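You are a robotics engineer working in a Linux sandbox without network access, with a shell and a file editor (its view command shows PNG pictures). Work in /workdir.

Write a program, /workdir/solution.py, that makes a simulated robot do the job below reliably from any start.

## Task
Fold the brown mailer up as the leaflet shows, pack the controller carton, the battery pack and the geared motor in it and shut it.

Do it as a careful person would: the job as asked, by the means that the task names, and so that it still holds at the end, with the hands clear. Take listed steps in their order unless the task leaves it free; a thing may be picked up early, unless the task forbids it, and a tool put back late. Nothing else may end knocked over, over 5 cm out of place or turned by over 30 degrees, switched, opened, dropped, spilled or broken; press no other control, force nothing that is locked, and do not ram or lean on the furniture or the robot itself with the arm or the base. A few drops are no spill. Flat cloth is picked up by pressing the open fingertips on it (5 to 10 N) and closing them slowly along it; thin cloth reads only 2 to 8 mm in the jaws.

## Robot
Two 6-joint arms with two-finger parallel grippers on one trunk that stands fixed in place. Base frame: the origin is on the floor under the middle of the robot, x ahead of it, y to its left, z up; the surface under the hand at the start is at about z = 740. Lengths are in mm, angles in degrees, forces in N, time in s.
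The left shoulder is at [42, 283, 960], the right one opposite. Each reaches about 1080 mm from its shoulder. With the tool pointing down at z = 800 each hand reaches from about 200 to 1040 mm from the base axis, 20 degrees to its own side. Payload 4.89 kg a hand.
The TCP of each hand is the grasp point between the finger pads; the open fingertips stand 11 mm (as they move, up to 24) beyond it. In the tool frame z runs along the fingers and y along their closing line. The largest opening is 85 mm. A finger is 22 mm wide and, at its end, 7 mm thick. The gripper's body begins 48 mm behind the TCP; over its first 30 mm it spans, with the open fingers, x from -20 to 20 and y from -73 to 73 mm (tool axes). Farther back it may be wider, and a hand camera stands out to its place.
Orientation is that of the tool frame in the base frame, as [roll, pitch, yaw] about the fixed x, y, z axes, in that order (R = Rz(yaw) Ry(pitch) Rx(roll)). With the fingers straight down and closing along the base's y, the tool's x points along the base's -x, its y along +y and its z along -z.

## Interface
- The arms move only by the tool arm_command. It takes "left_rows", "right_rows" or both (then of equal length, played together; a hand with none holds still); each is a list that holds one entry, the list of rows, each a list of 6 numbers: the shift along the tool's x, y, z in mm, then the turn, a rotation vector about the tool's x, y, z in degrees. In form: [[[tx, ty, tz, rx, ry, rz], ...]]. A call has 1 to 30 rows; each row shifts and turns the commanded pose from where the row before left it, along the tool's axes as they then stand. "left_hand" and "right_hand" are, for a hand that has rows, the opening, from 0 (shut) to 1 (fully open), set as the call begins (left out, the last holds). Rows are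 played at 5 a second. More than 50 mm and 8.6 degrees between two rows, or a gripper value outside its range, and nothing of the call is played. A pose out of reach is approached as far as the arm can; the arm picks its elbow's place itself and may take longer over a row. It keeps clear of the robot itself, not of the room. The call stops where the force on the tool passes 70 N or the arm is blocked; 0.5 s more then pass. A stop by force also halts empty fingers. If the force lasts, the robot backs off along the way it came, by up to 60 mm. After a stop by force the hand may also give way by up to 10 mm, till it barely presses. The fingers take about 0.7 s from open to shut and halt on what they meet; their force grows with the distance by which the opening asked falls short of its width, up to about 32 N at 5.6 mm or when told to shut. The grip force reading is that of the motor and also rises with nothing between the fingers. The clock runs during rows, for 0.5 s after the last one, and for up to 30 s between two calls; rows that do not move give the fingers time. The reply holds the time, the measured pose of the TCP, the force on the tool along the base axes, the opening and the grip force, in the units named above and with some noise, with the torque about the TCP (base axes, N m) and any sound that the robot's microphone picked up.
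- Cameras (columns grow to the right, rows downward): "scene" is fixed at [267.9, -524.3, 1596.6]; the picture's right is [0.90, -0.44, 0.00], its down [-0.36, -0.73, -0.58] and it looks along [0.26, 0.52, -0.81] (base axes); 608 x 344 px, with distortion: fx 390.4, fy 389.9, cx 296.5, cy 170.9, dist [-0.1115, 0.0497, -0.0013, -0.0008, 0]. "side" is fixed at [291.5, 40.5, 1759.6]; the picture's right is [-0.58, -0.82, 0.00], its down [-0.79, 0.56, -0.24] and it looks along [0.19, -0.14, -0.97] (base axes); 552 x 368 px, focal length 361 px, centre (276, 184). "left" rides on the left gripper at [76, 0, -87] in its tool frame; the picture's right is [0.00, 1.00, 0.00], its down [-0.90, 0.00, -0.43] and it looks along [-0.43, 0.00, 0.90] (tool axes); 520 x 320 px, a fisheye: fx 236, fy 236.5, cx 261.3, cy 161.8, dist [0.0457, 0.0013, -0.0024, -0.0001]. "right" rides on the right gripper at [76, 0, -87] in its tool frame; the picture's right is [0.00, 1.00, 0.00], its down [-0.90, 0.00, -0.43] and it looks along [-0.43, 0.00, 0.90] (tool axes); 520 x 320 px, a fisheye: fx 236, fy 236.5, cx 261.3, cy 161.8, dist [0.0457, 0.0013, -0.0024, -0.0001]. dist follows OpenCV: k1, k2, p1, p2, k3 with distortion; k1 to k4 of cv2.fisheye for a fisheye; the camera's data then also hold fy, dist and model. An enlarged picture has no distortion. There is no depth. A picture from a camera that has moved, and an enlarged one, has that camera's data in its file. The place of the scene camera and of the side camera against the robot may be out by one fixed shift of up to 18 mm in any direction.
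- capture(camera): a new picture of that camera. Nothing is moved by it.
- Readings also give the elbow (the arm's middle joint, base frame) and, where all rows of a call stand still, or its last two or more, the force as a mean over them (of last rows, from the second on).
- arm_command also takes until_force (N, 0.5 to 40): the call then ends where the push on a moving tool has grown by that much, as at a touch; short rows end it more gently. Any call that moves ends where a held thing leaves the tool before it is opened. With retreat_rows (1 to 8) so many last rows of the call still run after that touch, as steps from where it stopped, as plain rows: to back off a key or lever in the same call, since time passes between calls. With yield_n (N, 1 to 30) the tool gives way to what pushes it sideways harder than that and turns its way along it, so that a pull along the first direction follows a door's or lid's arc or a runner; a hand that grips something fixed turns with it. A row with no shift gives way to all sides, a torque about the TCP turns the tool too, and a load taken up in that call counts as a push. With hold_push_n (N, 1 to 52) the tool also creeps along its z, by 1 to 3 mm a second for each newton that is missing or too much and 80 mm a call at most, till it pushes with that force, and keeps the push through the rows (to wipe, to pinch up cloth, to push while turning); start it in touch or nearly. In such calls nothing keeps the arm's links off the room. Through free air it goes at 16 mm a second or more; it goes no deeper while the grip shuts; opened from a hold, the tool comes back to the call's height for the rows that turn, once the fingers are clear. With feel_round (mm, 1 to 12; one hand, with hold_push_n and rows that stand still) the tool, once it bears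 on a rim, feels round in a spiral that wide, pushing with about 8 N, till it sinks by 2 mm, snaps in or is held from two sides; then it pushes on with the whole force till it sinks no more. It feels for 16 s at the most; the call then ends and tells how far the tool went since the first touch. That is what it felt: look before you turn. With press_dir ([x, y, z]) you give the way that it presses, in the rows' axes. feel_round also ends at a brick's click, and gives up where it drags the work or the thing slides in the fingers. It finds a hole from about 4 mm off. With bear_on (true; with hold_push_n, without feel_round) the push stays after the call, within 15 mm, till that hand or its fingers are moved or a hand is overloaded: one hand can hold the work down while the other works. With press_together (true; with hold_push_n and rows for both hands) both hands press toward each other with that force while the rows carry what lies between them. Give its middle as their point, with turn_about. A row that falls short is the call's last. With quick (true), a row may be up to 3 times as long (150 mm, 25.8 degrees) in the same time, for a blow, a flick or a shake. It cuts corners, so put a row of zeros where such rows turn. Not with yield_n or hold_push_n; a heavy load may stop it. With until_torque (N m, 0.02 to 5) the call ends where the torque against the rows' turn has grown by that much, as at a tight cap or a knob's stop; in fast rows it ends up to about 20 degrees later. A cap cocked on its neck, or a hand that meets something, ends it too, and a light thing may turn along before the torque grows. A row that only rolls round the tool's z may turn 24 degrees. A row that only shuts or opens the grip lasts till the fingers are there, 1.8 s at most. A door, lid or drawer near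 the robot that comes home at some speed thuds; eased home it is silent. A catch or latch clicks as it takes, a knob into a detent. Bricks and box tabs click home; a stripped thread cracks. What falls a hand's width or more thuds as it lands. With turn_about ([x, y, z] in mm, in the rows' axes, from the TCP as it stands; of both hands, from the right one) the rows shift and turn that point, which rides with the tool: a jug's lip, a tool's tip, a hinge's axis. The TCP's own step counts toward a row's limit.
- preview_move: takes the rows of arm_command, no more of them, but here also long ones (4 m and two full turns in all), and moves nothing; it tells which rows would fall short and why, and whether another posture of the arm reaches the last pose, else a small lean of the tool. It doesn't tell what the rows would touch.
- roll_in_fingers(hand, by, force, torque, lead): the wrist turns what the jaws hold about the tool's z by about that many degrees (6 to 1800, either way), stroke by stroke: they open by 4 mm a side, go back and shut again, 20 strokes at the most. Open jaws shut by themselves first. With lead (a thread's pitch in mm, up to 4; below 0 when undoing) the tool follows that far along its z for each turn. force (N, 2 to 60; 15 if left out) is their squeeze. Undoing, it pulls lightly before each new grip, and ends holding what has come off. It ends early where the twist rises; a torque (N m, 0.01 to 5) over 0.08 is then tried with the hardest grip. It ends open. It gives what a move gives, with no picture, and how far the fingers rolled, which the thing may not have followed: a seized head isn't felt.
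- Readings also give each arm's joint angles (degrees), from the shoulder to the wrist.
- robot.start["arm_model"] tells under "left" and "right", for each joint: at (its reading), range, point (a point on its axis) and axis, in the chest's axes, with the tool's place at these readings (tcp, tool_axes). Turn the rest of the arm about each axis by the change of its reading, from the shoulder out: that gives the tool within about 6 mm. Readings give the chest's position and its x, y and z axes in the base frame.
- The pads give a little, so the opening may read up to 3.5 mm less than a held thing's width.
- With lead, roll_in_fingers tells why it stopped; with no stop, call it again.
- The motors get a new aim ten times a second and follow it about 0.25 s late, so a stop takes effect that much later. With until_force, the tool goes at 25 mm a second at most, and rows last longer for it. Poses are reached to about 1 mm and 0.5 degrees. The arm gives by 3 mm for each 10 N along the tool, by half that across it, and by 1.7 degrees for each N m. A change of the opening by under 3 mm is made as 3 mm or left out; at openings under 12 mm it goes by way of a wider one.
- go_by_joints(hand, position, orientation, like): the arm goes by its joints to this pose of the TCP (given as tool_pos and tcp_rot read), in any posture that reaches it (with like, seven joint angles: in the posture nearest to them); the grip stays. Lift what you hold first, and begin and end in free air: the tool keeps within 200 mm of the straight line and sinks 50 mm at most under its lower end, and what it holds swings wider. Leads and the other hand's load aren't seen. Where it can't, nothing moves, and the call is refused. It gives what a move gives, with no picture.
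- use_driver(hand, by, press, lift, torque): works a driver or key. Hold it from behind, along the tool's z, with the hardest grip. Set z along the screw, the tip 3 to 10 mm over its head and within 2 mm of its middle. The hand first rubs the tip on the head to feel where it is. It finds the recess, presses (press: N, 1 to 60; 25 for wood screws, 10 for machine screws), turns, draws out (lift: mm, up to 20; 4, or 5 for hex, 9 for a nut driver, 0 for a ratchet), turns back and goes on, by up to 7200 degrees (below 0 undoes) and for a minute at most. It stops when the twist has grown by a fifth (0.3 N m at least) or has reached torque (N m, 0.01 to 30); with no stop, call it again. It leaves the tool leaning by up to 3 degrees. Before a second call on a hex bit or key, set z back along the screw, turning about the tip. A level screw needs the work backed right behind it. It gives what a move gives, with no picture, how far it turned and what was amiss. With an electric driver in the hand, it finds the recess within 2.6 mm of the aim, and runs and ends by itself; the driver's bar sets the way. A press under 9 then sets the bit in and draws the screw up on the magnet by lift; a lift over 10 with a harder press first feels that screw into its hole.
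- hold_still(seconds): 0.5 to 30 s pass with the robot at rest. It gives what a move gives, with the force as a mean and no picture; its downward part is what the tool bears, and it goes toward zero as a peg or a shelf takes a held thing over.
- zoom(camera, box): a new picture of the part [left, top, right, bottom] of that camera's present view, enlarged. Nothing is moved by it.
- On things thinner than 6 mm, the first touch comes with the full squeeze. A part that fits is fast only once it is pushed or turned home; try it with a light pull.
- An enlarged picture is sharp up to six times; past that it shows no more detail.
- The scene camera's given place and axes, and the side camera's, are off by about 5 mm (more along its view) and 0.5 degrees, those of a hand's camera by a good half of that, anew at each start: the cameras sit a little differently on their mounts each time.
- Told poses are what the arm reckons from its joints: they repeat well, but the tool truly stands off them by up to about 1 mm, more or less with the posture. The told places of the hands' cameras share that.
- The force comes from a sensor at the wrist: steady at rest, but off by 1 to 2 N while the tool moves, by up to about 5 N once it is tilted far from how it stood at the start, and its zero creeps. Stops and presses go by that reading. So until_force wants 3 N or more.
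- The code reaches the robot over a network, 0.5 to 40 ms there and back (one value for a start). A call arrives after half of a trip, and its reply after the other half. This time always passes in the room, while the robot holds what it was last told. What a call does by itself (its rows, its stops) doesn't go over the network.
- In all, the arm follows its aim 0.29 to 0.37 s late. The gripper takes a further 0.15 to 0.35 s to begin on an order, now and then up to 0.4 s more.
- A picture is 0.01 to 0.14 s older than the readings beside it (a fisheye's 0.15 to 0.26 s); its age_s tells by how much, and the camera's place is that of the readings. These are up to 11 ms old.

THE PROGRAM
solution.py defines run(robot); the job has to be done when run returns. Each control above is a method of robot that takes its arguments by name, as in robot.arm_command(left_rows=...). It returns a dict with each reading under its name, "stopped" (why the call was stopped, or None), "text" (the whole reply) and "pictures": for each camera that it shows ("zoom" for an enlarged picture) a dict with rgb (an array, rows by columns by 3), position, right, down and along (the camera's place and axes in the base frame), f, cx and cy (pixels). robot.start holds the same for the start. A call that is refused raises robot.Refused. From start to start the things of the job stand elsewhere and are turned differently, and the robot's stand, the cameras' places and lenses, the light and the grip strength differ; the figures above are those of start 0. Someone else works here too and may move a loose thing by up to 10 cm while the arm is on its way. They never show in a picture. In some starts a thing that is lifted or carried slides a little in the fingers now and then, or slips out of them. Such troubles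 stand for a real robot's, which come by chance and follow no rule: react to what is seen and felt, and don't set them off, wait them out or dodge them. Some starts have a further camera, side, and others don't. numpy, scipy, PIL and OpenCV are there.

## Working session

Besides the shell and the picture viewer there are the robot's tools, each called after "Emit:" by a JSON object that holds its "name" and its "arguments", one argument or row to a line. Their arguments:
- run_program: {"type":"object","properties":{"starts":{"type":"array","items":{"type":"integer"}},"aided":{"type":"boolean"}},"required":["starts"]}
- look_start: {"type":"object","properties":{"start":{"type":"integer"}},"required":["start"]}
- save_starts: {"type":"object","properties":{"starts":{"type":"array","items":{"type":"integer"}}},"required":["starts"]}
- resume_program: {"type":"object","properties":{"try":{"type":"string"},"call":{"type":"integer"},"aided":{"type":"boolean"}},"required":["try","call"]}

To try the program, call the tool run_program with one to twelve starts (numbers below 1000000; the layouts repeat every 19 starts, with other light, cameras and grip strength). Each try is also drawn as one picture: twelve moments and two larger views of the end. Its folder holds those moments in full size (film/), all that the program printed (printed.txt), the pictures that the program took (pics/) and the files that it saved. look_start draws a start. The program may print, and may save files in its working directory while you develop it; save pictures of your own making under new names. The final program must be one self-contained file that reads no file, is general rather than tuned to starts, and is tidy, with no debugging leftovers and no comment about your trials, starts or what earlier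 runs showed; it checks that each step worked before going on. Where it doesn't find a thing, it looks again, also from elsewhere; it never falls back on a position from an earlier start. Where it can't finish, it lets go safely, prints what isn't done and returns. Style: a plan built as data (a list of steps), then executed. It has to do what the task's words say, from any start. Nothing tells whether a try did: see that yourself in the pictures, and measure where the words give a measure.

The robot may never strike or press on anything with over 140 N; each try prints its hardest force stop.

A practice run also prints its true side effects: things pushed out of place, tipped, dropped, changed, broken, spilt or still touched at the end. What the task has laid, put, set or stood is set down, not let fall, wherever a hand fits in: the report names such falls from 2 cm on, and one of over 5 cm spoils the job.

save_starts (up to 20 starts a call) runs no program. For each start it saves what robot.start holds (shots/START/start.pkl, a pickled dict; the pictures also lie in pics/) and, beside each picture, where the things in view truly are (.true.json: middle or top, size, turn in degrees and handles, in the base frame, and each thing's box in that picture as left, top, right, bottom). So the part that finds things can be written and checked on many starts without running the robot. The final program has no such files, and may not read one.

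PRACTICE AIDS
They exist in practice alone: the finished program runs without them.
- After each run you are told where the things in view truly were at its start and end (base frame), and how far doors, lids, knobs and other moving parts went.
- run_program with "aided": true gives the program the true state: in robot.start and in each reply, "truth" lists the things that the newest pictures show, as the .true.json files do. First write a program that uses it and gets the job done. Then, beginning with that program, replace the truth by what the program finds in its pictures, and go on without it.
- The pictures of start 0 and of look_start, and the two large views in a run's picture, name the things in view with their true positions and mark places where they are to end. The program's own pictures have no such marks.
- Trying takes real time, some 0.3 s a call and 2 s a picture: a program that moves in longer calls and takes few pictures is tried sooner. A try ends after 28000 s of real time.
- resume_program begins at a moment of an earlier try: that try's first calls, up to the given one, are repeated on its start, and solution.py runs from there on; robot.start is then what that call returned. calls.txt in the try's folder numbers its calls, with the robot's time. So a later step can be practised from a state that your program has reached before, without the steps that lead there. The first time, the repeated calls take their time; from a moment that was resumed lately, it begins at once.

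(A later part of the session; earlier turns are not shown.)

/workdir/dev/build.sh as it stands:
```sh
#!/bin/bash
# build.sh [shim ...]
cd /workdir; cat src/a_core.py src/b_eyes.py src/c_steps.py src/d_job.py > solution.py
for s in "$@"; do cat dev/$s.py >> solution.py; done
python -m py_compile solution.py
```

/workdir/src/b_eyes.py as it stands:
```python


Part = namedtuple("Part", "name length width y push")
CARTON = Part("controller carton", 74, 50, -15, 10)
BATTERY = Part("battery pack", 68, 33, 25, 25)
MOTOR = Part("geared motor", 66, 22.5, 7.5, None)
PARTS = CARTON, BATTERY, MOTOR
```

```bash
cd /workdir/runs/058_start0; grep -E "^==|^!!|seen|part |wrap_side|seated|pick|set_down|pack:|take_lid|straddle|shut_lid|hold_rim|heard" log.txt | sed -E 's/ [lr]\([^)]*\)[^|LR]*//' | cut -c1-150
```

```text
309 wrap_side:405 L(0,67,52) e0,-1,2 w55.7 | bw=86 fw=85 lbe=90 lfe=90 liw=11 low=90 lwt=96 l=-28 rbe=91 rfe=91 row=5
310 wrap_side:407 L(1,73,40) e1,-0,2 F-1,-0,3 w43.5 | liw=29
312 wrap_side:407 L(1,78,28) e0,-1,2 w30.4 | liw=53 stopped in row 2 (left hand): the held thing left the tool; the commanded pose is now the 
312 wrap_side:407 L(-0,79,26) w30.4 R(-1,89,22) F-1,1,3 w3.2 | 
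313 wrap_side:407 L(0,82,17) w26.9 | liw=63
315 wrap_side:411 L(0,90,18) e0,0,2 F-0,-0,6 w9.3 | liw=110 lwt=70
316 wrap_side:417 L(0,90,17) e0,0,15 F-7,4,40 w9.3 | liw=100 lwt=81 heard: click, click
317 wrap_side:420 L(0,90,17) w9.3 | 
319 wrap_side:421 L(-0,90,17) w30.4 | 
320 wrap_side:422 L(0,90,92) w30.4 | 
321 side_is_seated:435 L(-0,88,74) w0.0 | 
323 side_is_seated:436 L(0,87,67) e0,-1,10 F-4,-0,27 w0.0 | liw=86 lwt=94
324 side_is_seated:438 L(-0,88,99) w0.0 | 
   seen [437. -64.   0.] bw=87 fw=87 lbe=90 lfe=90 liw=86 low=90 lwt=93 l=-28 rbe=86 rfe=87 row=5
== lock the right side wall
349 wrap_side:405R(0,68,50) w55.0 | rbe=90 rfe=90 riw=10 row=90 rwt=99
351 wrap_side:407R(-0,74,38) F-0,-2,3 w44.5 | riw=28
352 wrap_side:407R(-1,79,27) F-1,-1,4 w32.0 | riw=50
353 wrap_side:407R(0,82,18) F0,-2,6 w26.9 | riw=60
356 wrap_side:411R(1,93,19) e1,3,3 F-2,8,9 w9.3 | riw=109 rwt=71 @2,-3,0 t0
357 wrap_side:417R(1,93,15) e1,3,13 F-6,9,37 w9.3 | riw=99 rwt=81 @2,-3,0 t0 heard: click, click
359 wrap_side:420R(1,93,15) w9.3 | bw=88 @2,-3,0 t0
361 wrap_side:421R(0,93,16) w30.4 |  @2,-3,0 t0
362 wrap_side:422R(-0,90,93) w30.4 |  @2,-3,0 t0
363 side_is_seated:435R(0,88,75) w0.0 |  @2,-3,0 t0
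365 side_is_seated:436R(-0,88,67) e-0,-0,10 F-6,1,27 w0.0 | riw=86 rwt=95 @2,-3,0 t0
366 side_is_seated:438R(-0,88,100) w0.0 |  @2,-3,0 t0
   seen [439. -67.   0.] bw=89 fw=89 lbe=90 lfe=90 liw=87 low=90 lwt=93 l=-28 rbe=90 rfe=90 riw=86 row=90 rwt=94
== pack the controller carton
378 pick:527 R(122,278,134) w85.1 | 
   part controller carton [ 121. -278.  -54.] 749.0 0
380 pick:531 R(122,278,42) w85.1 | 
381 pick:532 R(121,278,15) w85.1 | 
384 pick:534 R(122,278,5) w49.3 | 
385 pick:537 R(121,278,34) w49.3 | 
387 pack:579 R(121,278,35) w49.3 | 
388 pack:579 R(-10,278,34) w49.3 | 
389 pack:579 R(4,165,34) w49.3 | 
390 pack:579 R(5,165,92) w49.3 | 
392 pack:582 R(4,14,91) w49.3 | 
393 pack:582 R(4,16,16) w49.3 | 
394 set_down:550 R(5,16,8) e0,0,6 w49.3 |  stopped in row 5 (right hand): the force on the tool changed by as much as was asked; the 
396 set_down:551 R(5,16,10) w59.2 | 
396 set_down:553 R(5,16,40) w59.2 | 
398 pack:587 R(4,-28,9) w0.0 | 
400 pack:588 R(4,10,9) w0.0 | 
402 pack:589 R(4,-29,60) w0.0 | 
402 pack:590 R(5,15,122) w0.0 | 
405 pack:591 R(4,15,135) w85.1 | 
   part controller carton [  4. -47.  -1.] 752.0 0
406 pack:593 R(4,15,260) w85.1 | 
   seen [439. -67.   0.] bw=89 fw=89 lbe=90 lfe=90 liw=87 low=90 lwt=93 l=-28 rbe=90 rfe=90 riw=86 row=90 rwt=94
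== pack the battery pack
413 pick:527 L(-98,362,135) w85.1 | 
   part battery pack [-97. 362. -75.] 749.0 0
414 pick:531 L(-98,362,38) w67.2 | 
416 pick:532 L(-98,362,10) w67.2 | 
418 pick:534 L(-98,362,4) w32.6 | 
419 pick:537 L(-98,362,34) w32.6 | 
421 pack:579 L(5,165,34) w32.6 | 
422 pack:579 L(5,166,90) w32.6 | 
424 pack:582 L(5,25,90) e1,0,-2 w32.6 | 
425 pack:582 L(5,25,14) e1,0,-2 w32.6 | 
426 set_down:550 L(6,26,7) e1,1,5 w32.6 |  stopped in row 5 (left hand): the force on the tool changed by as much as was asked; the c
428 set_down:551 L(6,26,8) w41.9 | 
429 set_down:553 L(5,26,38) w41.9 | 
430 pack:587 L(4,-10,8) w0.0 | 
432 pack:588 L(4,25,9) w0.0 | 
433 pack:589 L(3,-9,59) w0.0 | 
434 pack:590 L(4,25,122) w0.0 | 
436 pack:591 L(4,25,135) w85.1 | 
   part battery pack [ 5. 54.  2.] 752.0 0
438 pack:593 L(3,24,260) w85.1 | 
   seen [439. -67.   0.] bw=89 fw=89 lbe=90 lfe=90 liw=87 low=90 lwt=93 l=-28 rbe=90 rfe=90 riw=86 row=90 rwt=94
== pack the geared motor
445 pick:527 L(110,332,136) e-2,1,1 w85.1 | 
   part geared motor [112. 331.  -2.] 749.0 0
446 pick:531 L(111,332,37) w56.3 | 
448 pick:532 L(111,332,10) w56.3 | 
450 pick:534 L(111,332,6) w22.4 | 
451 pick:537 L(111,332,35) w22.4 | 
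452 pack:579 L(110,332,35) w22.4 | 
453 pack:579 L(-11,332,35) w22.4 | 
455 pack:579 L(3,165,34) w22.4 | 
456 pack:579 L(4,165,91) w22.4 | 
458 pack:582 L(4,7,91) w22.4 | 
458 pack:582 L(4,8,15) w22.4 | 
460 set_down:550 L(4,8,9) e0,-0,7 w22.4 |  stopped in row 5 (left hand): the force on the tool changed by as much as was asked; the c
462 set_down:551 L(4,8,9) w31.4 | 
462 set_down:553 L(4,8,39) w31.4 | 
464 pack:590 L(4,7,123) w31.4 | 
466 pack:591 L(4,7,135) w85.1 | 
   part geared motor [5. 8. 0.] 752.0 0
467 pack:593 L(3,8,260) w85.1 | 
   seen [439. -67.   0.] bw=89 fw=89 lbe=90 lfe=90 liw=87 low=90 lwt=93 l=-28 rbe=90 rfe=90 riw=86 row=90 rwt=94
== fold the left wing in
472 take_lid:617 R(132,138,194) e1,-2,-0 w79.7 | 
474 take_lid:618 R(117,38,168) e1,-2,1 w79.7 | 
477 take_lid:619 R(112,38,158) e1,-2,1 w3.2 | 
   seen [440. -68.   0.] bw=91 fw=89 lbe=90 lfe=90 liw=87 llw=87 low=90 lwt=93 l=-18 rbe=90 rfe=90 riw=86 row=90 rwt=94
== fold the right wing in
502 take_lid:617 L(102,140,207) w80.3 | 
503 take_lid:618 L(94,40,177) w80.3 | 
506 take_lid:619 L(90,40,166) w2.9 | 
   seen [442. -68.   0.] bw=90 fw=89 lbe=90 lfe=90 liw=87 llw=87 low=90 lwt=93 l=-16 rbe=90 rfe=90 riw=86 rlw=90 row=90 rwt=94
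== fold the tuck flap
531 take_lid:617 L(99,140,207) w80.6 | 
533 take_lid:618 L(92,40,178) w80.6 | 
535 take_lid:619 L(88,40,167) w2.9 | 
538 hold_rim:648 R(-24,97,74) e1,-2,-0 w0.0 | l=-14
540 hold_rim:649 R(-24,96,65) e1,-3,9 F-4,2,26 w0.0 | 
   seen [443. -67.   0.] bw=90 fw=89 lbe=90 lfe=90 liw=87 llw=87 low=90 lwt=92 l=-16 rbe=90 rfe=90 riw=86 rlw=90 row=90 rwt=94 tf=51
== shut the lid
557 hold_rim:648 R(-24,96,74) e1,-2,-0 w0.0 | 
559 hold_rim:649 R(-24,96,66) e1,-3,9 F-6,1,30 w0.0 | 
561 shut_lid:685 L(68,15,171) w84.8| 
563 shut_lid:687 L(-34,15,150) w85.1| l=40
564 shut_lid:688 L(-26,15,145) w64.3| 
566 straddle:680 L(-23,15,132) w64.3| tf=67
567 straddle:680 L(-19,14,126) F-1,-0,3 w56.3| tf=83
569 straddle:680 L(-17,14,122) w49.9| l=42 tf=97
570 straddle:680 L(-14,15,119) F-2,-2,4 w43.2| tf=111
572 straddle:680 L(-22,15,106) w43.2| l=53
573 straddle:680 L(-25,15,97) w43.2| l=59
574 straddle:680 L(-27,15,90) w43.2| l=64
575 shut_lid:691 L(-37,15,89) w60.2| l=67 tf=104
576 shut_lid:693 L(-44,15,84) w60.5| l=73 tf=102
576 shut_lid:693 L(-47,15,77) w60.2| llw=89 l=81 tf=97
578 shut_lid:695 L(-47,15,67) F0,0,5 w60.5| l=91 tf=88
582 shut_lid:697 L(-47,14,146) w60.2| 
   seen [444. -67.   0.] bw=91 fw=89 lbe=90 lfe=90 liw=88 llw=89 low=90 lwt=92 l=91 rbe=90 rfe=90 riw=86 rlw=90 row=90 rwt=94 tf=88
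```

View /workdir/runs/058_start0/film.png

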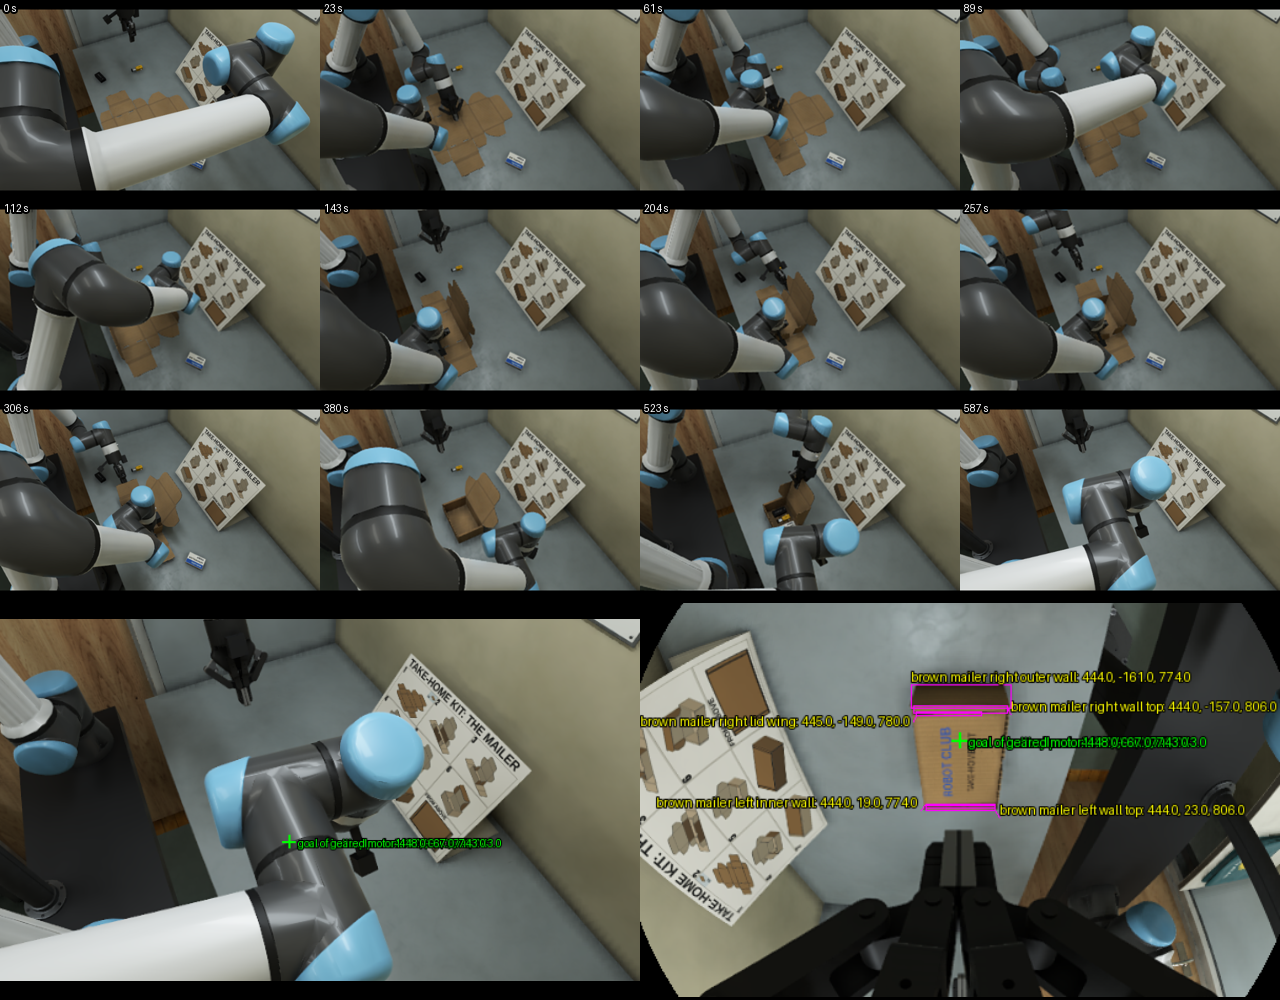

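```bash
cd /workdir; dev/build.sh shim_log shim_truth
```

```text
(no output)
```

Emit:
{"name": "run_program", "arguments": {
  "starts": [23,27,31,35],
  "aided": true
}}

```text
start 23: the program crashed; ended at 22 s after 14 calls; force stops 0; side effects: kit mailer is still touched; picture: runs/059_start23/film.png
truly, at the start (base frame, mm): brown mailer middle [507.0, -258.0, 741.0], turned -47.0 degrees; controller carton middle [551.0, -496.0, 749.0], turned 153.0 degrees; brown mailer inside top [510.0, -255.0, 743.0], turned -47.0 degrees; battery pack middle [558.0, 174.0, 749.0], turned 162.0 degrees; geared motor middle [470.0, 61.0, 749.0], turned 29.0 degrees; brown mailer right front ear middle [520.0, -404.0, 741.0], turned to -0.0 degrees (shut 90.0, open 0.0); brown mailer right wall top middle [617.0, -376.0, 741.0], turned to 0.0 degrees (shut 90.0, open 0.0); brown mailer right inner wall middle [641.0, -402.0, 741.0], turned to 0.0 degrees (shut 90.0, open 0.0); brown mailer right outer wall middle [592.0, -350.0, 741.0], turned to -0.0 degrees (shut 90.0, open 0.0); brown mailer front wall middle [440.0, -319.0, 741.0], turned to 0.0 degrees (shut 90.0, open 0.0); brown mailer left lid wing middle [568.0, -56.0, 741.0], turned to 0.0 degrees (shut 90.0, open 0.0); brown mailer left back ear middle [494.0, -111.0, 741.0], turned to 0.0 degrees (shut 90.0, open 0.0); brown mailer tuck flap middle [703.0, -76.0, 741.0], turned to -0.0 degrees (shut 90.0, open 0.0); brown mailer lid middle [640.0, -134.0, 741.0], turned to -0.0 degrees (shut 90.0, open 0.0); brown mailer right back ear middle [652.0, -282.0, 741.0], turned to 0.0 degrees (shut 90.0, open 0.0); brown mailer left front ear middle [362.0, -233.0, 741.0], turned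 to -0.0 degrees (shut 90.0, open 0.0)
truly, at the end (base frame, mm): brown mailer middle [507.0, -258.0, 741.0], turned -47.0 degrees; controller carton middle [551.0, -496.0, 749.0], turned 153.0 degrees; brown mailer inside top [510.0, -255.0, 743.0], turned -47.0 degrees; battery pack middle [558.0, 174.0, 749.0], turned 162.0 degrees; geared motor middle [470.0, 61.0, 749.0], turned 29.0 degrees; brown mailer back wall middle [574.0, -195.0, 741.0], turned to 0.0 degrees (shut 90.0, open 0.0); brown mailer right outer wall middle [593.0, -350.0, 741.0], turned to 0.0 degrees (shut 90.0, open 0.0); brown mailer right back ear middle [652.0, -282.0, 741.0], turned to 0.0 degrees (shut 90.0, open 0.0); brown mailer right wall top middle [617.0, -376.0, 742.0], turned to -0.0 degrees (shut 90.0, open 0.0); brown mailer front wall middle [440.0, -320.0, 742.0], turned to -0.0 degrees (shut 90.0, open 0.0); brown mailer right front ear middle [520.0, -404.0, 742.0], turned to 0.0 degrees (shut 90.0, open 0.0); brown mailer lid middle [640.0, -134.0, 742.0], turned to -0.0 degrees (shut 90.0, open 0.0); brown mailer right lid wing middle [713.0, -212.0, 742.0], turned to 0.0 degrees (shut 90.0, open 0.0); brown mailer left back ear middle [494.0, -111.0, 742.0], turned to 0.0 degrees (shut 90.0, open 0.0); brown mailer right inner wall middle [641.0, -402.0, 742.0], turned to -0.0 degrees (shut 90.0, open 0.0); brown mailer left outer wall middle [421.0, -165.0, 742.0], turned to 0.0 degrees (shut 90.0, open 0.0)
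truly, parts that move: brown mailer right front ear turns from 90 (shut) to 0 (open) degrees: -0 at the start, -0 to -0 on the way, 0 at the end; brown mailer right wall top turns from 90 (shut) to 0 (open) degrees: 0 at the start, 0 to 0 on the way, -0 at the end; brown mailer right inner wall turns from 90 (shut) to 0 (open) degrees: 0 at the start, 0 to 0 on the way, -0 at the end; brown mailer right outer wall turns from 90 (shut) to 0 (open) degrees: -0 at the start, -0 to -0 on the way, 0 at the end; brown mailer front wall turns from 90 (shut) to 0 (open) degrees: 0 at the start, 0 to 0 on the way, -0 at the end; brown mailer left lid wing turns from 90 (shut) to 0 (open) degrees: 0 at the start, 0 to 0 on the way, 0 at the end; brown mailer left back ear turns from 90 (shut) to 0 (open) degrees: 0 at the start, 0 to 0 on the way, 0 at the end; brown mailer tuck flap turns from 90 (shut) to 0 (open) degrees: -0 at the start, -0 to -0 on the way, -0 at the end
fold the front wall up: a pose is out of reach
Traceback (most recent call last):
  File "solution.py", line 803, in carry_out
    step.action(self, self.subject(step.subject))
    ~~~~~~~~~~~^^^^^^^^^^^^^^^^^^^^^^^^^^^^^^^^^^
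  File "solution.py", line 287, in fold_front_wall
    hand.go(tip((-130, 40, 170), tool(-4)))
    ~~~~~~~^^^^^^^^^^^^^^^^^^^^^^^^^^^^^^^^
  File "solution.py", line 153, in go
    self.rig.move({self: targets}, {self: grip}, **options)
    ~~~~~~~~~~~~~^^^^^^^^^^^^^^^^^^^^^^^^^^^^^^^^^^^^^^^^^^
  File "solution.py", line 191, in move
    expect("left the tool" in why and not carrying and interruptions < 6, why)
    ~~~~~~^^^^^^^^^^^^^^^^^^^^^^^^^^^^^^^^^^^^^^^^^^^^^^^^^^^^^^^^^^^^^^^^^^^^
  File "solution.py", line 29, in expect
    raise Trouble(complaint)
<run_path>.Trouble: a pose is out of reach

During handling of the above exception, another exception occurred:

Traceback (most recent call last):
  File "solution.py", line 843, in run
    if not job.carry_out(step):
           ~~~~~~~~~~~~~^^^^^^
  File "solution.py", line 892, in _co
    log("==", step.name); return _carry_out(self, step)
                                 ~~~~~~~~~~^^^^^^^^^^^^
  File "solution.py", line 811, in carry_out
    self.let_go()
    ~~~~~~~~~~~^^
  File "solution.py", line 787, in let_go
    hand.go(back, raised(back, max(0, 280 - back[2, 3])), mm=25)
    ~~~~~~~^^^^^^^^^^^^^^^^^^^^^^^^^^^^^^^^^^^^^^^^^^^^^^^^^^^^^
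  File "solution.py", line 153, in go
    self.rig.move({self: targets}, {self: grip}, **options)
    ~~~~~~~~~~~~~^^^^^^^^^^^^^^^^^^^^^^^^^^^^^^^^^^^^^^^^^^
  File "solution.py", line 191, in move
    expect("left the tool" in why and not carrying and interruptions < 6, why)
    ~~~~~~^^^^^^^^^^^^^^^^^^^^^^^^^^^^^^^^^^^^^^^^^^^^^^^^^^^^^^^^^^^^^^^^^^^^
  File "solution.py", line 29, in expect
    raise Trouble(complaint)
<run_path>.Trouble: a pose is out of reach

start 27: the program ran to its end; ended at 591 s after 333 calls; force stops 0; side effects: none; picture: runs/059_start27/film.png
truly, at the start (base frame, mm): brown mailer middle [682.0, 34.0, 741.0], turned -74.0 degrees; controller carton middle [602.0, -367.0, 749.0], turned 120.0 degrees; brown mailer inside top [686.0, 35.0, 743.0], turned -74.0 degrees; battery pack middle [763.0, 278.0, 749.0], turned 5.0 degrees; geared motor middle [669.0, 390.0, 749.0], turned -176.0 degrees; brown mailer left inner wall middle [629.0, 224.0, 741.0], turned to 0.0 degrees (shut 90.0, open 0.0); brown mailer left front ear middle [564.0, 122.0, 741.0], turned to -0.0 degrees (shut 90.0, open 0.0); brown mailer right front ear middle [626.0, -102.0, 741.0], turned to -0.0 degrees (shut 90.0, open 0.0); brown mailer left wall top middle [639.0, 190.0, 741.0], turned to 0.0 degrees (shut 90.0, open 0.0); brown mailer left outer wall middle [648.0, 155.0, 741.0], turned to -0.0 degrees (shut 90.0, open 0.0); brown mailer right wall top middle [725.0, -122.0, 741.0], turned to 0.0 degrees (shut 90.0, open 0.0); brown mailer right inner wall middle [735.0, -156.0, 741.0], turned to 0.0 degrees (shut 90.0, open 0.0); brown mailer front wall middle [594.0, 9.0, 741.0], turned to 0.0 degrees (shut 90.0, open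 0.0); brown mailer right outer wall middle [716.0, -88.0, 741.0], turned to -0.0 degrees (shut 90.0, open 0.0); brown mailer left back ear middle [738.0, 170.0, 741.0], turned to 0.0 degrees (shut 90.0, open 0.0); brown mailer right back ear middle [800.0, -54.0, 741.0], turned to 0.0 degrees (shut 90.0, open 0.0)
truly, at the end (base frame, mm): brown mailer middle [596.0, 19.0, 741.0], turned -91.0 degrees; controller carton middle [600.0, -28.0, 752.0], turned 178.0 degrees; brown mailer inside top [600.0, 19.0, 743.0], turned -91.0 degrees; battery pack middle [600.0, 73.0, 752.0], turned 0.0 degrees; geared motor middle [598.0, 26.0, 752.0], turned 179.0 degrees; brown mailer right wall top middle [594.0, -71.0, 806.0], turned to 93.5 degrees (shut 90.0, open 0.0); brown mailer left wall top middle [598.0, 109.0, 806.0], turned to 91.2 degrees (shut 90.0, open 0.0); brown mailer right lid wing middle [595.0, -63.0, 780.0], turned to 89.4 degrees (shut 90.0, open 0.0); brown mailer left lid wing middle [599.0, 101.0, 780.0], turned to 89.1 degrees (shut 90.0, open 0.0); brown mailer right outer wall middle [594.0, -74.0, 774.0], turned to 89.6 degrees (shut 90.0, open 0.0); brown mailer left outer wall middle [598.0, 113.0, 774.0], turned to 89.6 degrees (shut 90.0, open 0.0); brown mailer right inner wall middle [594.0, -67.0, 774.0], turned to 85.9 degrees (shut 90.0, open 0.0); brown mailer left inner wall middle [598.0, 105.0, 774.0], turned to 88.1 degrees (shut 90.0, open 0.0); brown mailer left front ear middle [565.0, 110.0, 773.0], turned to 89.5 degrees (shut 90.0, open 0.0); brown mailer right back ear middle [626.0, -72.0, 772.0], turned to 89.5 degrees (shut 90.0, open 0.0); brown mailer right front ear middle [561.0, -70.0, 773.0], turned to 89.5 degrees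 (shut 90.0, open 0.0)
truly, parts that move: brown mailer left inner wall turns from 90 (shut) to 0 (open) degrees: 0 at the start, 0 to 110 on the way, 88.1 at the end; brown mailer left front ear turns from 90 (shut) to 0 (open) degrees: -0 at the start, -2.2 to 150.7 on the way, 89.5 at the end; brown mailer right front ear turns from 90 (shut) to 0 (open) degrees: -0 at the start, -2.2 to 149.6 on the way, 89.5 at the end; brown mailer left wall top turns from 90 (shut) to 0 (open) degrees: 0 at the start, 0 to 98.8 on the way, 91.2 at the end; brown mailer left outer wall turns from 90 (shut) to 0 (open) degrees: -0 at the start, -0 to 90.3 on the way, 89.6 at the end; brown mailer right wall top turns from 90 (shut) to 0 (open) degrees: 0 at the start, -0.1 to 99.3 on the way, 93.5 at the end; brown mailer right inner wall turns from 90 (shut) to 0 (open) degrees: 0 at the start, 0 to 108.3 on the way, 85.9 at the end; brown mailer front wall turns from 90 (shut) to 0 (open) degrees: 0 at the start, 0 to 135.5 on the way, 89.2 at the end
The mailer is packed and shut.

start 31: the program ran to its end; ended at 587 s after 340 calls; force stops 0; side effects: none; picture: runs/059_start31/film.png
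truly, at the start (base frame, mm): brown mailer middle [373.0, -113.0, 741.0], turned -114.0 degrees; controller carton middle [409.0, -372.0, 749.0], turned 76.0 degrees; brown mailer inside top [376.0, -115.0, 743.0], turned -114.0 degrees; battery pack middle [298.0, 218.0, 749.0], turned -87.0 degrees; geared motor middle [463.0, 233.0, 749.0], turned 22.0 degrees; brown mailer right lid wing middle [494.0, -285.0, 741.0], turned to 0.0 degrees (shut 90.0, open 0.0); brown mailer right back ear middle [407.0, -256.0, 741.0], turned to 0.0 degrees (shut 90.0, open 0.0); brown mailer tuck flap middle [616.0, -224.0, 741.0], turned to -0.0 degrees (shut 90.0, open 0.0); brown mailer lid middle [538.0, -188.0, 741.0], turned to -0.0 degrees (shut 90.0, open 0.0); brown mailer back wall middle [456.0, -151.0, 741.0], turned to -0.0 degrees (shut 90.0, open 0.0); brown mailer right wall top middle [306.0, -260.0, 741.0], turned to 0.0 degrees (shut 90.0, open 0.0); brown mailer right outer wall middle [320.0, -228.0, 741.0], turned to -0.0 degrees (shut 90.0, open 0.0); brown mailer right inner wall middle [291.0, -292.0, 741.0], turned to 0.0 degrees (shut 90.0, open 0.0); brown mailer left lid wing middle [582.0, -92.0, 741.0], turned to 0.0 degrees (shut 90.0, open 0.0); brown mailer left inner wall middle [454.0, 67.0, 741.0], turned to 0.0 degrees (shut 90.0, open 0.0); leaflet middle [787.0, -83.0, 873.0], turned -88.0 degrees
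truly, at the end (base frame, mm): brown mailer middle [450.0, -92.0, 741.0], turned -90.0 degrees; controller carton middle [453.0, -140.0, 752.0], turned -1.0 degrees; brown mailer inside top [454.0, -92.0, 743.0], turned -90.0 degrees; battery pack middle [456.0, -38.0, 752.0], turned 1.0 degrees; geared motor middle [452.0, -84.0, 752.0], turned 0.0 degrees; brown mailer left wall top middle [450.0, -2.0, 806.0], turned to 91.8 degrees (shut 90.0, open 0.0); brown mailer right wall top middle [449.0, -182.0, 806.0], turned to 92.8 degrees (shut 90.0, open 0.0); brown mailer left lid wing middle [451.0, -10.0, 780.0], turned to 89.1 degrees (shut 90.0, open 0.0); brown mailer right lid wing middle [450.0, -174.0, 780.0], turned to 89.1 degrees (shut 90.0, open 0.0); brown mailer left outer wall middle [450.0, 2.0, 774.0], turned to 89.6 degrees (shut 90.0, open 0.0); brown mailer right outer wall middle [449.0, -185.0, 774.0], turned to 89.6 degrees (shut 90.0, open 0.0); brown mailer left inner wall middle [450.0, -6.0, 774.0], turned to 87.6 degrees (shut 90.0, open 0.0); brown mailer right inner wall middle [449.0, -178.0, 774.0], turned to 86.5 degrees (shut 90.0, open 0.0); brown mailer left front ear middle [417.0, -2.0, 773.0], turned to 89.5 degrees (shut 90.0, open 0.0); brown mailer left back ear middle [482.0, -2.0, 772.0], turned to 89.5 degrees (shut 90.0, open 0.0); brown mailer right front ear middle [416.0, -182.0, 773.0], turned to 89.5 degrees (shut 90.0, open 0.0)
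truly, parts that move: brown mailer right lid wing turns from 90 (shut) to 0 (open) degrees: 0 at the start, -0.1 to 153.4 on the way, 89.1 at the end; brown mailer right back ear turns from 90 (shut) to 0 (open) degrees: 0 at the start, -1.3 to 148.7 on the way, 89.5 at the end; brown mailer tuck flap turns from 90 (shut) to 0 (open) degrees: -0 at the start, -32.3 to 110.1 on the way, 88.4 at the end; brown mailer lid turns from 90 (shut) to 0 (open) degrees: -0 at the start, -53.6 to 91.2 on the way, 91.2 at the end; brown mailer back wall turns from 90 (shut) to 0 (open) degrees: -0 at the start, -0.2 to 136.2 on the way, 91.1 at the end; brown mailer right wall top turns from 90 (shut) to 0 (open) degrees: 0 at the start, 0 to 99 on the way, 92.8 at the end; brown mailer right outer wall turns from 90 (shut) to 0 (open) degrees: -0 at the start, -0 to 90.4 on the way, 89.6 at the end; brown mailer right inner wall turns from 90 (shut) to 0 (open) degrees: 0 at the start, 0 to 108.2 on the way, 86.5 at the end
The mailer is packed and shut.

start 35: the program ran to its end; ended at 486 s after 265 calls; force stops 0; side effects: none; picture: runs/059_start35/film.png
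truly, at the start (base frame, mm): brown mailer middle [326.0, 4.0, 741.0], turned -79.0 degrees; controller carton middle [531.0, -316.0, 749.0], turned 46.0 degrees; brown mailer inside top [330.0, 5.0, 743.0], turned -79.0 degrees; battery pack middle [575.0, 194.0, 749.0], turned -70.0 degrees; geared motor middle [594.0, 318.0, 749.0], turned 18.0 degrees; leaflet middle [785.0, -73.0, 873.0], turned -93.0 degrees; brown mailer right lid wing middle [525.0, -66.0, 741.0], turned to 0.0 degrees (shut 90.0, open 0.0); brown mailer left lid wing middle [485.0, 143.0, 741.0], turned to 0.0 degrees (shut 90.0, open 0.0); brown mailer right back ear middle [437.0, -93.0, 741.0], turned to 0.0 degrees (shut 90.0, open 0.0); brown mailer tuck flap middle [589.0, 55.0, 741.0], turned to -0.0 degrees (shut 90.0, open 0.0); brown mailer right inner wall middle [363.0, -189.0, 741.0], turned to 0.0 degrees (shut 90.0, open 0.0); brown mailer right wall top middle [357.0, -155.0, 741.0], turned to 0.0 degrees (shut 90.0, open 0.0); brown mailer right outer wall middle [350.0, -120.0, 741.0], turned to -0.0 degrees (shut 90.0, open 0.0); brown mailer lid middle [504.0, 38.0, 741.0], turned to -0.0 degrees (shut 90.0, open 0.0); brown mailer left back ear middle [393.0, 135.0, 741.0], turned to 0.0 degrees (shut 90.0, open 0.0); brown mailer back wall middle [416.0, 21.0, 741.0], turned to -0.0 degrees (shut 90.0, open 0.0)
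truly, at the end (base frame, mm): brown mailer middle [441.0, -68.0, 741.0], turned -87.0 degrees; controller carton middle [531.0, -316.0, 749.0], turned 46.0 degrees; brown mailer inside top [445.0, -67.0, 743.0], turned -87.0 degrees; battery pack middle [459.0, 313.0, 749.0], turned 0.0 degrees; geared motor middle [594.0, 318.0, 749.0], turned 18.0 degrees; brown mailer left lid wing middle [560.0, 44.0, 841.0], turned to -0.5 degrees (shut 90.0, open 0.0); brown mailer left inner wall middle [434.0, 88.0, 805.0], turned to 1.4 degrees (shut 90.0, open 0.0); brown mailer right lid wing middle [570.0, -168.0, 841.0], turned to -0.0 degrees (shut 90.0, open 0.0); brown mailer tuck flap middle [629.0, -59.0, 898.0], turned to 0.7 degrees (shut 90.0, open 0.0); brown mailer left wall top middle [434.0, 86.0, 770.0], turned to 63.7 degrees (shut 90.0, open 0.0); brown mailer left back ear middle [481.0, 26.0, 779.0], turned to 85.5 degrees (shut 90.0, open 0.0); brown mailer right back ear middle [490.0, -157.0, 779.0], turned to 85.6 degrees (shut 90.0, open 0.0); brown mailer right front ear middle [406.0, -161.0, 777.0], turned to 86.5 degrees (shut 90.0, open 0.0); brown mailer lid middle [564.0, -62.0, 841.0], turned to -30.1 degrees (shut 90.0, open 0.0); brown mailer left front ear middle [398.0, 23.0, 777.0], turned to 84.5 degrees (shut 90.0, open 0.0); brown mailer left outer wall middle [435.0, 56.0, 754.0], turned to 22.3 degrees (shut 90.0, open 0.0)
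truly, parts that move: brown mailer right lid wing turns from 90 (shut) to 0 (open) degrees: 0 at the start, 0 to 0.1 on the way, -0 at the end; brown mailer left lid wing turns from 90 (shut) to 0 (open) degrees: 0 at the start, -0.5 to 0 on the way, -0.5 at the end; brown mailer right back ear turns from 90 (shut) to 0 (open) degrees: 0 at the start, -1.9 to 148.3 on the way, 85.6 at the end; brown mailer tuck flap turns from 90 (shut) to 0 (open) degrees: -0 at the start, -32 to 89.6 on the way, 0.7 at the end; brown mailer right inner wall turns from 90 (shut) to 0 (open) degrees: 0 at the start, -0.1 to 0 on the way, -0 at the end; brown mailer right wall top turns from 90 (shut) to 0 (open) degrees: 0 at the start, -0.1 to 1.5 on the way, 0.6 at the end; brown mailer right outer wall turns from 90 (shut) to 0 (open) degrees: -0 at the start, -0.2 to 19.2 on the way, 5.1 at the end; brown mailer lid turns from 90 (shut) to 0 (open) degrees: -0 at the start, -55.3 to 24.8 on the way, -30.1 at the end
clear the way: the battery pack is not in the jaws
lock the left side wall: the side wall does not close over the ears
lock the left side wall: the side wall does not close over the ears
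lock the left side wall: the side wall does not close over the ears
Not done: lock the left side wall, lock the right side wall, pack the controller carton, pack the battery pack, pack the geared motor, fold the left wing in, fold the right wing in, fold the tuck flap, shut the lid
```

```bash
cd /workdir/runs; tail -8 059_start23/log.txt | cut -c1-200; grep -h "out of reach" -r 059_start23/calls.txt | head -3; echo; awk '/== clear the way/,/== slide/' 059_start35/log.txt | cut -c1-170 | head -24; awk '/== lock the left/,/!!/' 059_start35/log.txt | cut -c1-170 | head -42
```

```text
12 fold_front_wall:283 R(36,21,68) w0.0 | 
13 fold_front_wall:284 R(36,21,16) w0.0 | 
15 fold_front_wall:285 R(36,21,9) e1,-0,10 F-3,-4,33 w0.0 | 
19 fold_front_wall:287 L(-41,87,205) e89,50,34 w0.0 r(36,21,9) e1,-0,10 F-3,-4,33 w0.0 | 
!! fold the front wall up: a pose is out of reach
20 let_go:776 L(-41,87,205) w0.0 r(36,21,9) F-3,-4,33 w0.0 | 
21 let_go:776 R(36,21,9) F-3,-4,33 w0.0 | 
22 let_go:787 L(-41,88,209) e1,-8,-65 w0.0 r(36,21,9) F-3,-3,33 w0.0 | 

== clear the way
106 pick:527 L(309,134,135) w85.2 | 
   part battery pack [309.1 133.5 -81. ] 749.0 0
107 pick:531 L(309,133,38) w67.3 | 
109 pick:532 L(310,133,12) w67.6 | 
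112 pick:534 L(309,133,4) w0.0 | 
!! clear the way: the battery pack is not in the jaws
112 let_go:776 L(309,133,4) w0.0 | 
113 let_go:776 R(99,184,310) w0.0 | 
116 let_go:787 L(309,134,255) w0.0 | 
118 stand_back:771 L(161,132,309) w0.0 R(100,183,310) w0.0 | 
   seen [297.   4.  11.] bw=76 fw=79 l=10
120 pick:527 L(253,137,135) w85.2 | 
   part battery pack [252.6 136.3 -88. ] 749.0 0
122 pick:531 L(253,136,38) w67.3 | 
124 pick:532 L(253,136,11) w67.3 | 
126 pick:534 L(253,136,5) w32.9 | 
127 pick:537 L(252,136,35) w32.9 | 
130 make_room:562 L(219,272,34) w32.9 | 
130 make_room:562 L(219,272,11) w32.9 | 
132 set_down:550 L(219,272,5) e0,-0,3 w32.9 |  stopped in row 4 (left hand): the force on the tool changed by as much as was asked; the c
134 set_down:551 L(219,272,6) w41.9 | 
134 set_down:553 L(219,272,36) w41.9 | 
136 make_room:565 L(218,272,259) w41.9 | 
== lock the left side wall
274 lock_first_side:465 R(0,91,96) w30.1 | 
277 lock_first_side:466 L(4,90,74) w76.0 | 
278 lock_first_side:467 L(5,90,66) e1,-0,2 F-0,0,7 w77.2 | bw=71
280 lock_first_side:468 L(3,90,62) e1,0,2 F-0,1,6 w54.2 | bw=82 fw=88 l=6
281 lock_first_side:469 L(1,90,57) e1,-0,4 F-0,-0,10 w36.9 | bw=87 low=39 l=-1
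283 lock_first_side:470 l(1,90,57) e1,-0,3 F-0,-0,10 w37.2 R(1,91,21) w30.1 | 
285 lock_first_side:471 l(1,90,57) e1,-0,3 F-1,-0,10 w37.2 R(1,91,20) w3.1 | rbe=88 rfe=88
286 lock_first_side:472 L(-26,91,139) w35.6 | l=3
288 lock_first_side:473 R(1,90,15) e0,-0,11 F-5,3,26 w2.8 | bw=92 fw=92
291 lean_lid_back:446 L(-4,-15,153) w0.0 r(1,90,14) e0,-0,10 F-4,-0,26 w2.8 | 
293 lean_lid_back:447 L(124,-15,129) w0.0 r(1,90,14) e0,-0,10 F-4,-0,26 w2.8 | l=-54
297 lean_lid_back:449 L(3,-14,156) w0.0 r(1,90,14) e0,-0,10 F-4,1,25 w2.8 | l=-28
300 lock_first_side:477 L(-15,-11,15) w0.0 r(1,90,14) e0,-0,10 F-4,-0,25 w2.8 | lbe=88
302 lock_first_side:478 L(-15,-11,5) e0,1,20 F-8,5,55 w0.0 r(1,90,14) e0,-0,10 F-1,-0,24 w2.8 | 
303 lock_first_side:479 l(-14,-11,5) e1,1,20 F-8,5,56 w0.0 R(1,90,14) w2.8 | 
304 lock_first_side:485 l(-14,-11,5) e1,1,20 F-9,4,56 w0.0 R(2,91,16) F4,-1,0 w3.1 | bw=90 fw=90 lbe=86
305 lock_first_side:485 l(-14,-11,5) e1,0,20 F-9,5,55 w0.0 R(1,91,19) e-0,1,-3 F3,-0,-2 w3.1 | bw=87 fw=87
306 lock_first_side:485 l(-14,-11,5) e1,0,20 F-9,4,55 w0.0 R(1,91,20) e-1,0,-3 F4,-1,-3 w3.1 | 
307 lock_first_side:486 l(-14,-11,5) e1,0,20 F-8,4,55 w0.0 R(1,91,21) w3.1 | 
310 lock_first_side:487 L(-10,200,169) w0.0 | 
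312 lock_first_side:489 L(1,196,71) F1,3,2 w57.4 | rbe=102 rfe=102 @2,-14,0 t1
316 wrap_side:405 L(2,70,57) e2,2,2 F4,8,9 w73.2 r(0,92,21) e-1,2,2 F-2,6,2 w5.9 | bw=71 fw=92 lfe=88 liw=3 low=48 lwt=76 rbe=86 rfe=131 @5,-37,2 t2
317 wrap_side:407 L(1,77,47) e2,4,2 F2,12,10 w73.5 r(0,92,21) e-1,2,2 F-2,6,2 w5.9 | liw=-2 low=37 lwt=92 @5,-38,2 t2
318 wrap_side:407 L(1,82,35) e1,3,1 F4,11,6 w73.2 r(0,92,21) e-1,2,2 F-2,7,3 w5.9 | low=25 lwt=104 rfe=133 @6,-39,3 t2
319 wrap_side:407 L(1,85,26) e1,3,0 F2,9,4 w72.8 r(0,92,21) e-1,2,2 F-2,7,3 w5.9 | low=16 lwt=113 @6,-39,3 t2
321 wrap_side:411 L(1,92,17) e1,2,0 F-0,-0,4 w2.8 | bw=69 fw=79 lfe=84 liw=4 low=-0 lwt=86 rfe=87 @1,-67,0 t0 stopped in row 4 (left hand): the held thing left the tool; 
322 wrap_side:411 L(1,91,17) F2,1,4 w2.8 R(1,91,19) w0.0 |  @1,-67,0 t0
!! lock the left side wall: the side wall does not close over the ears
```

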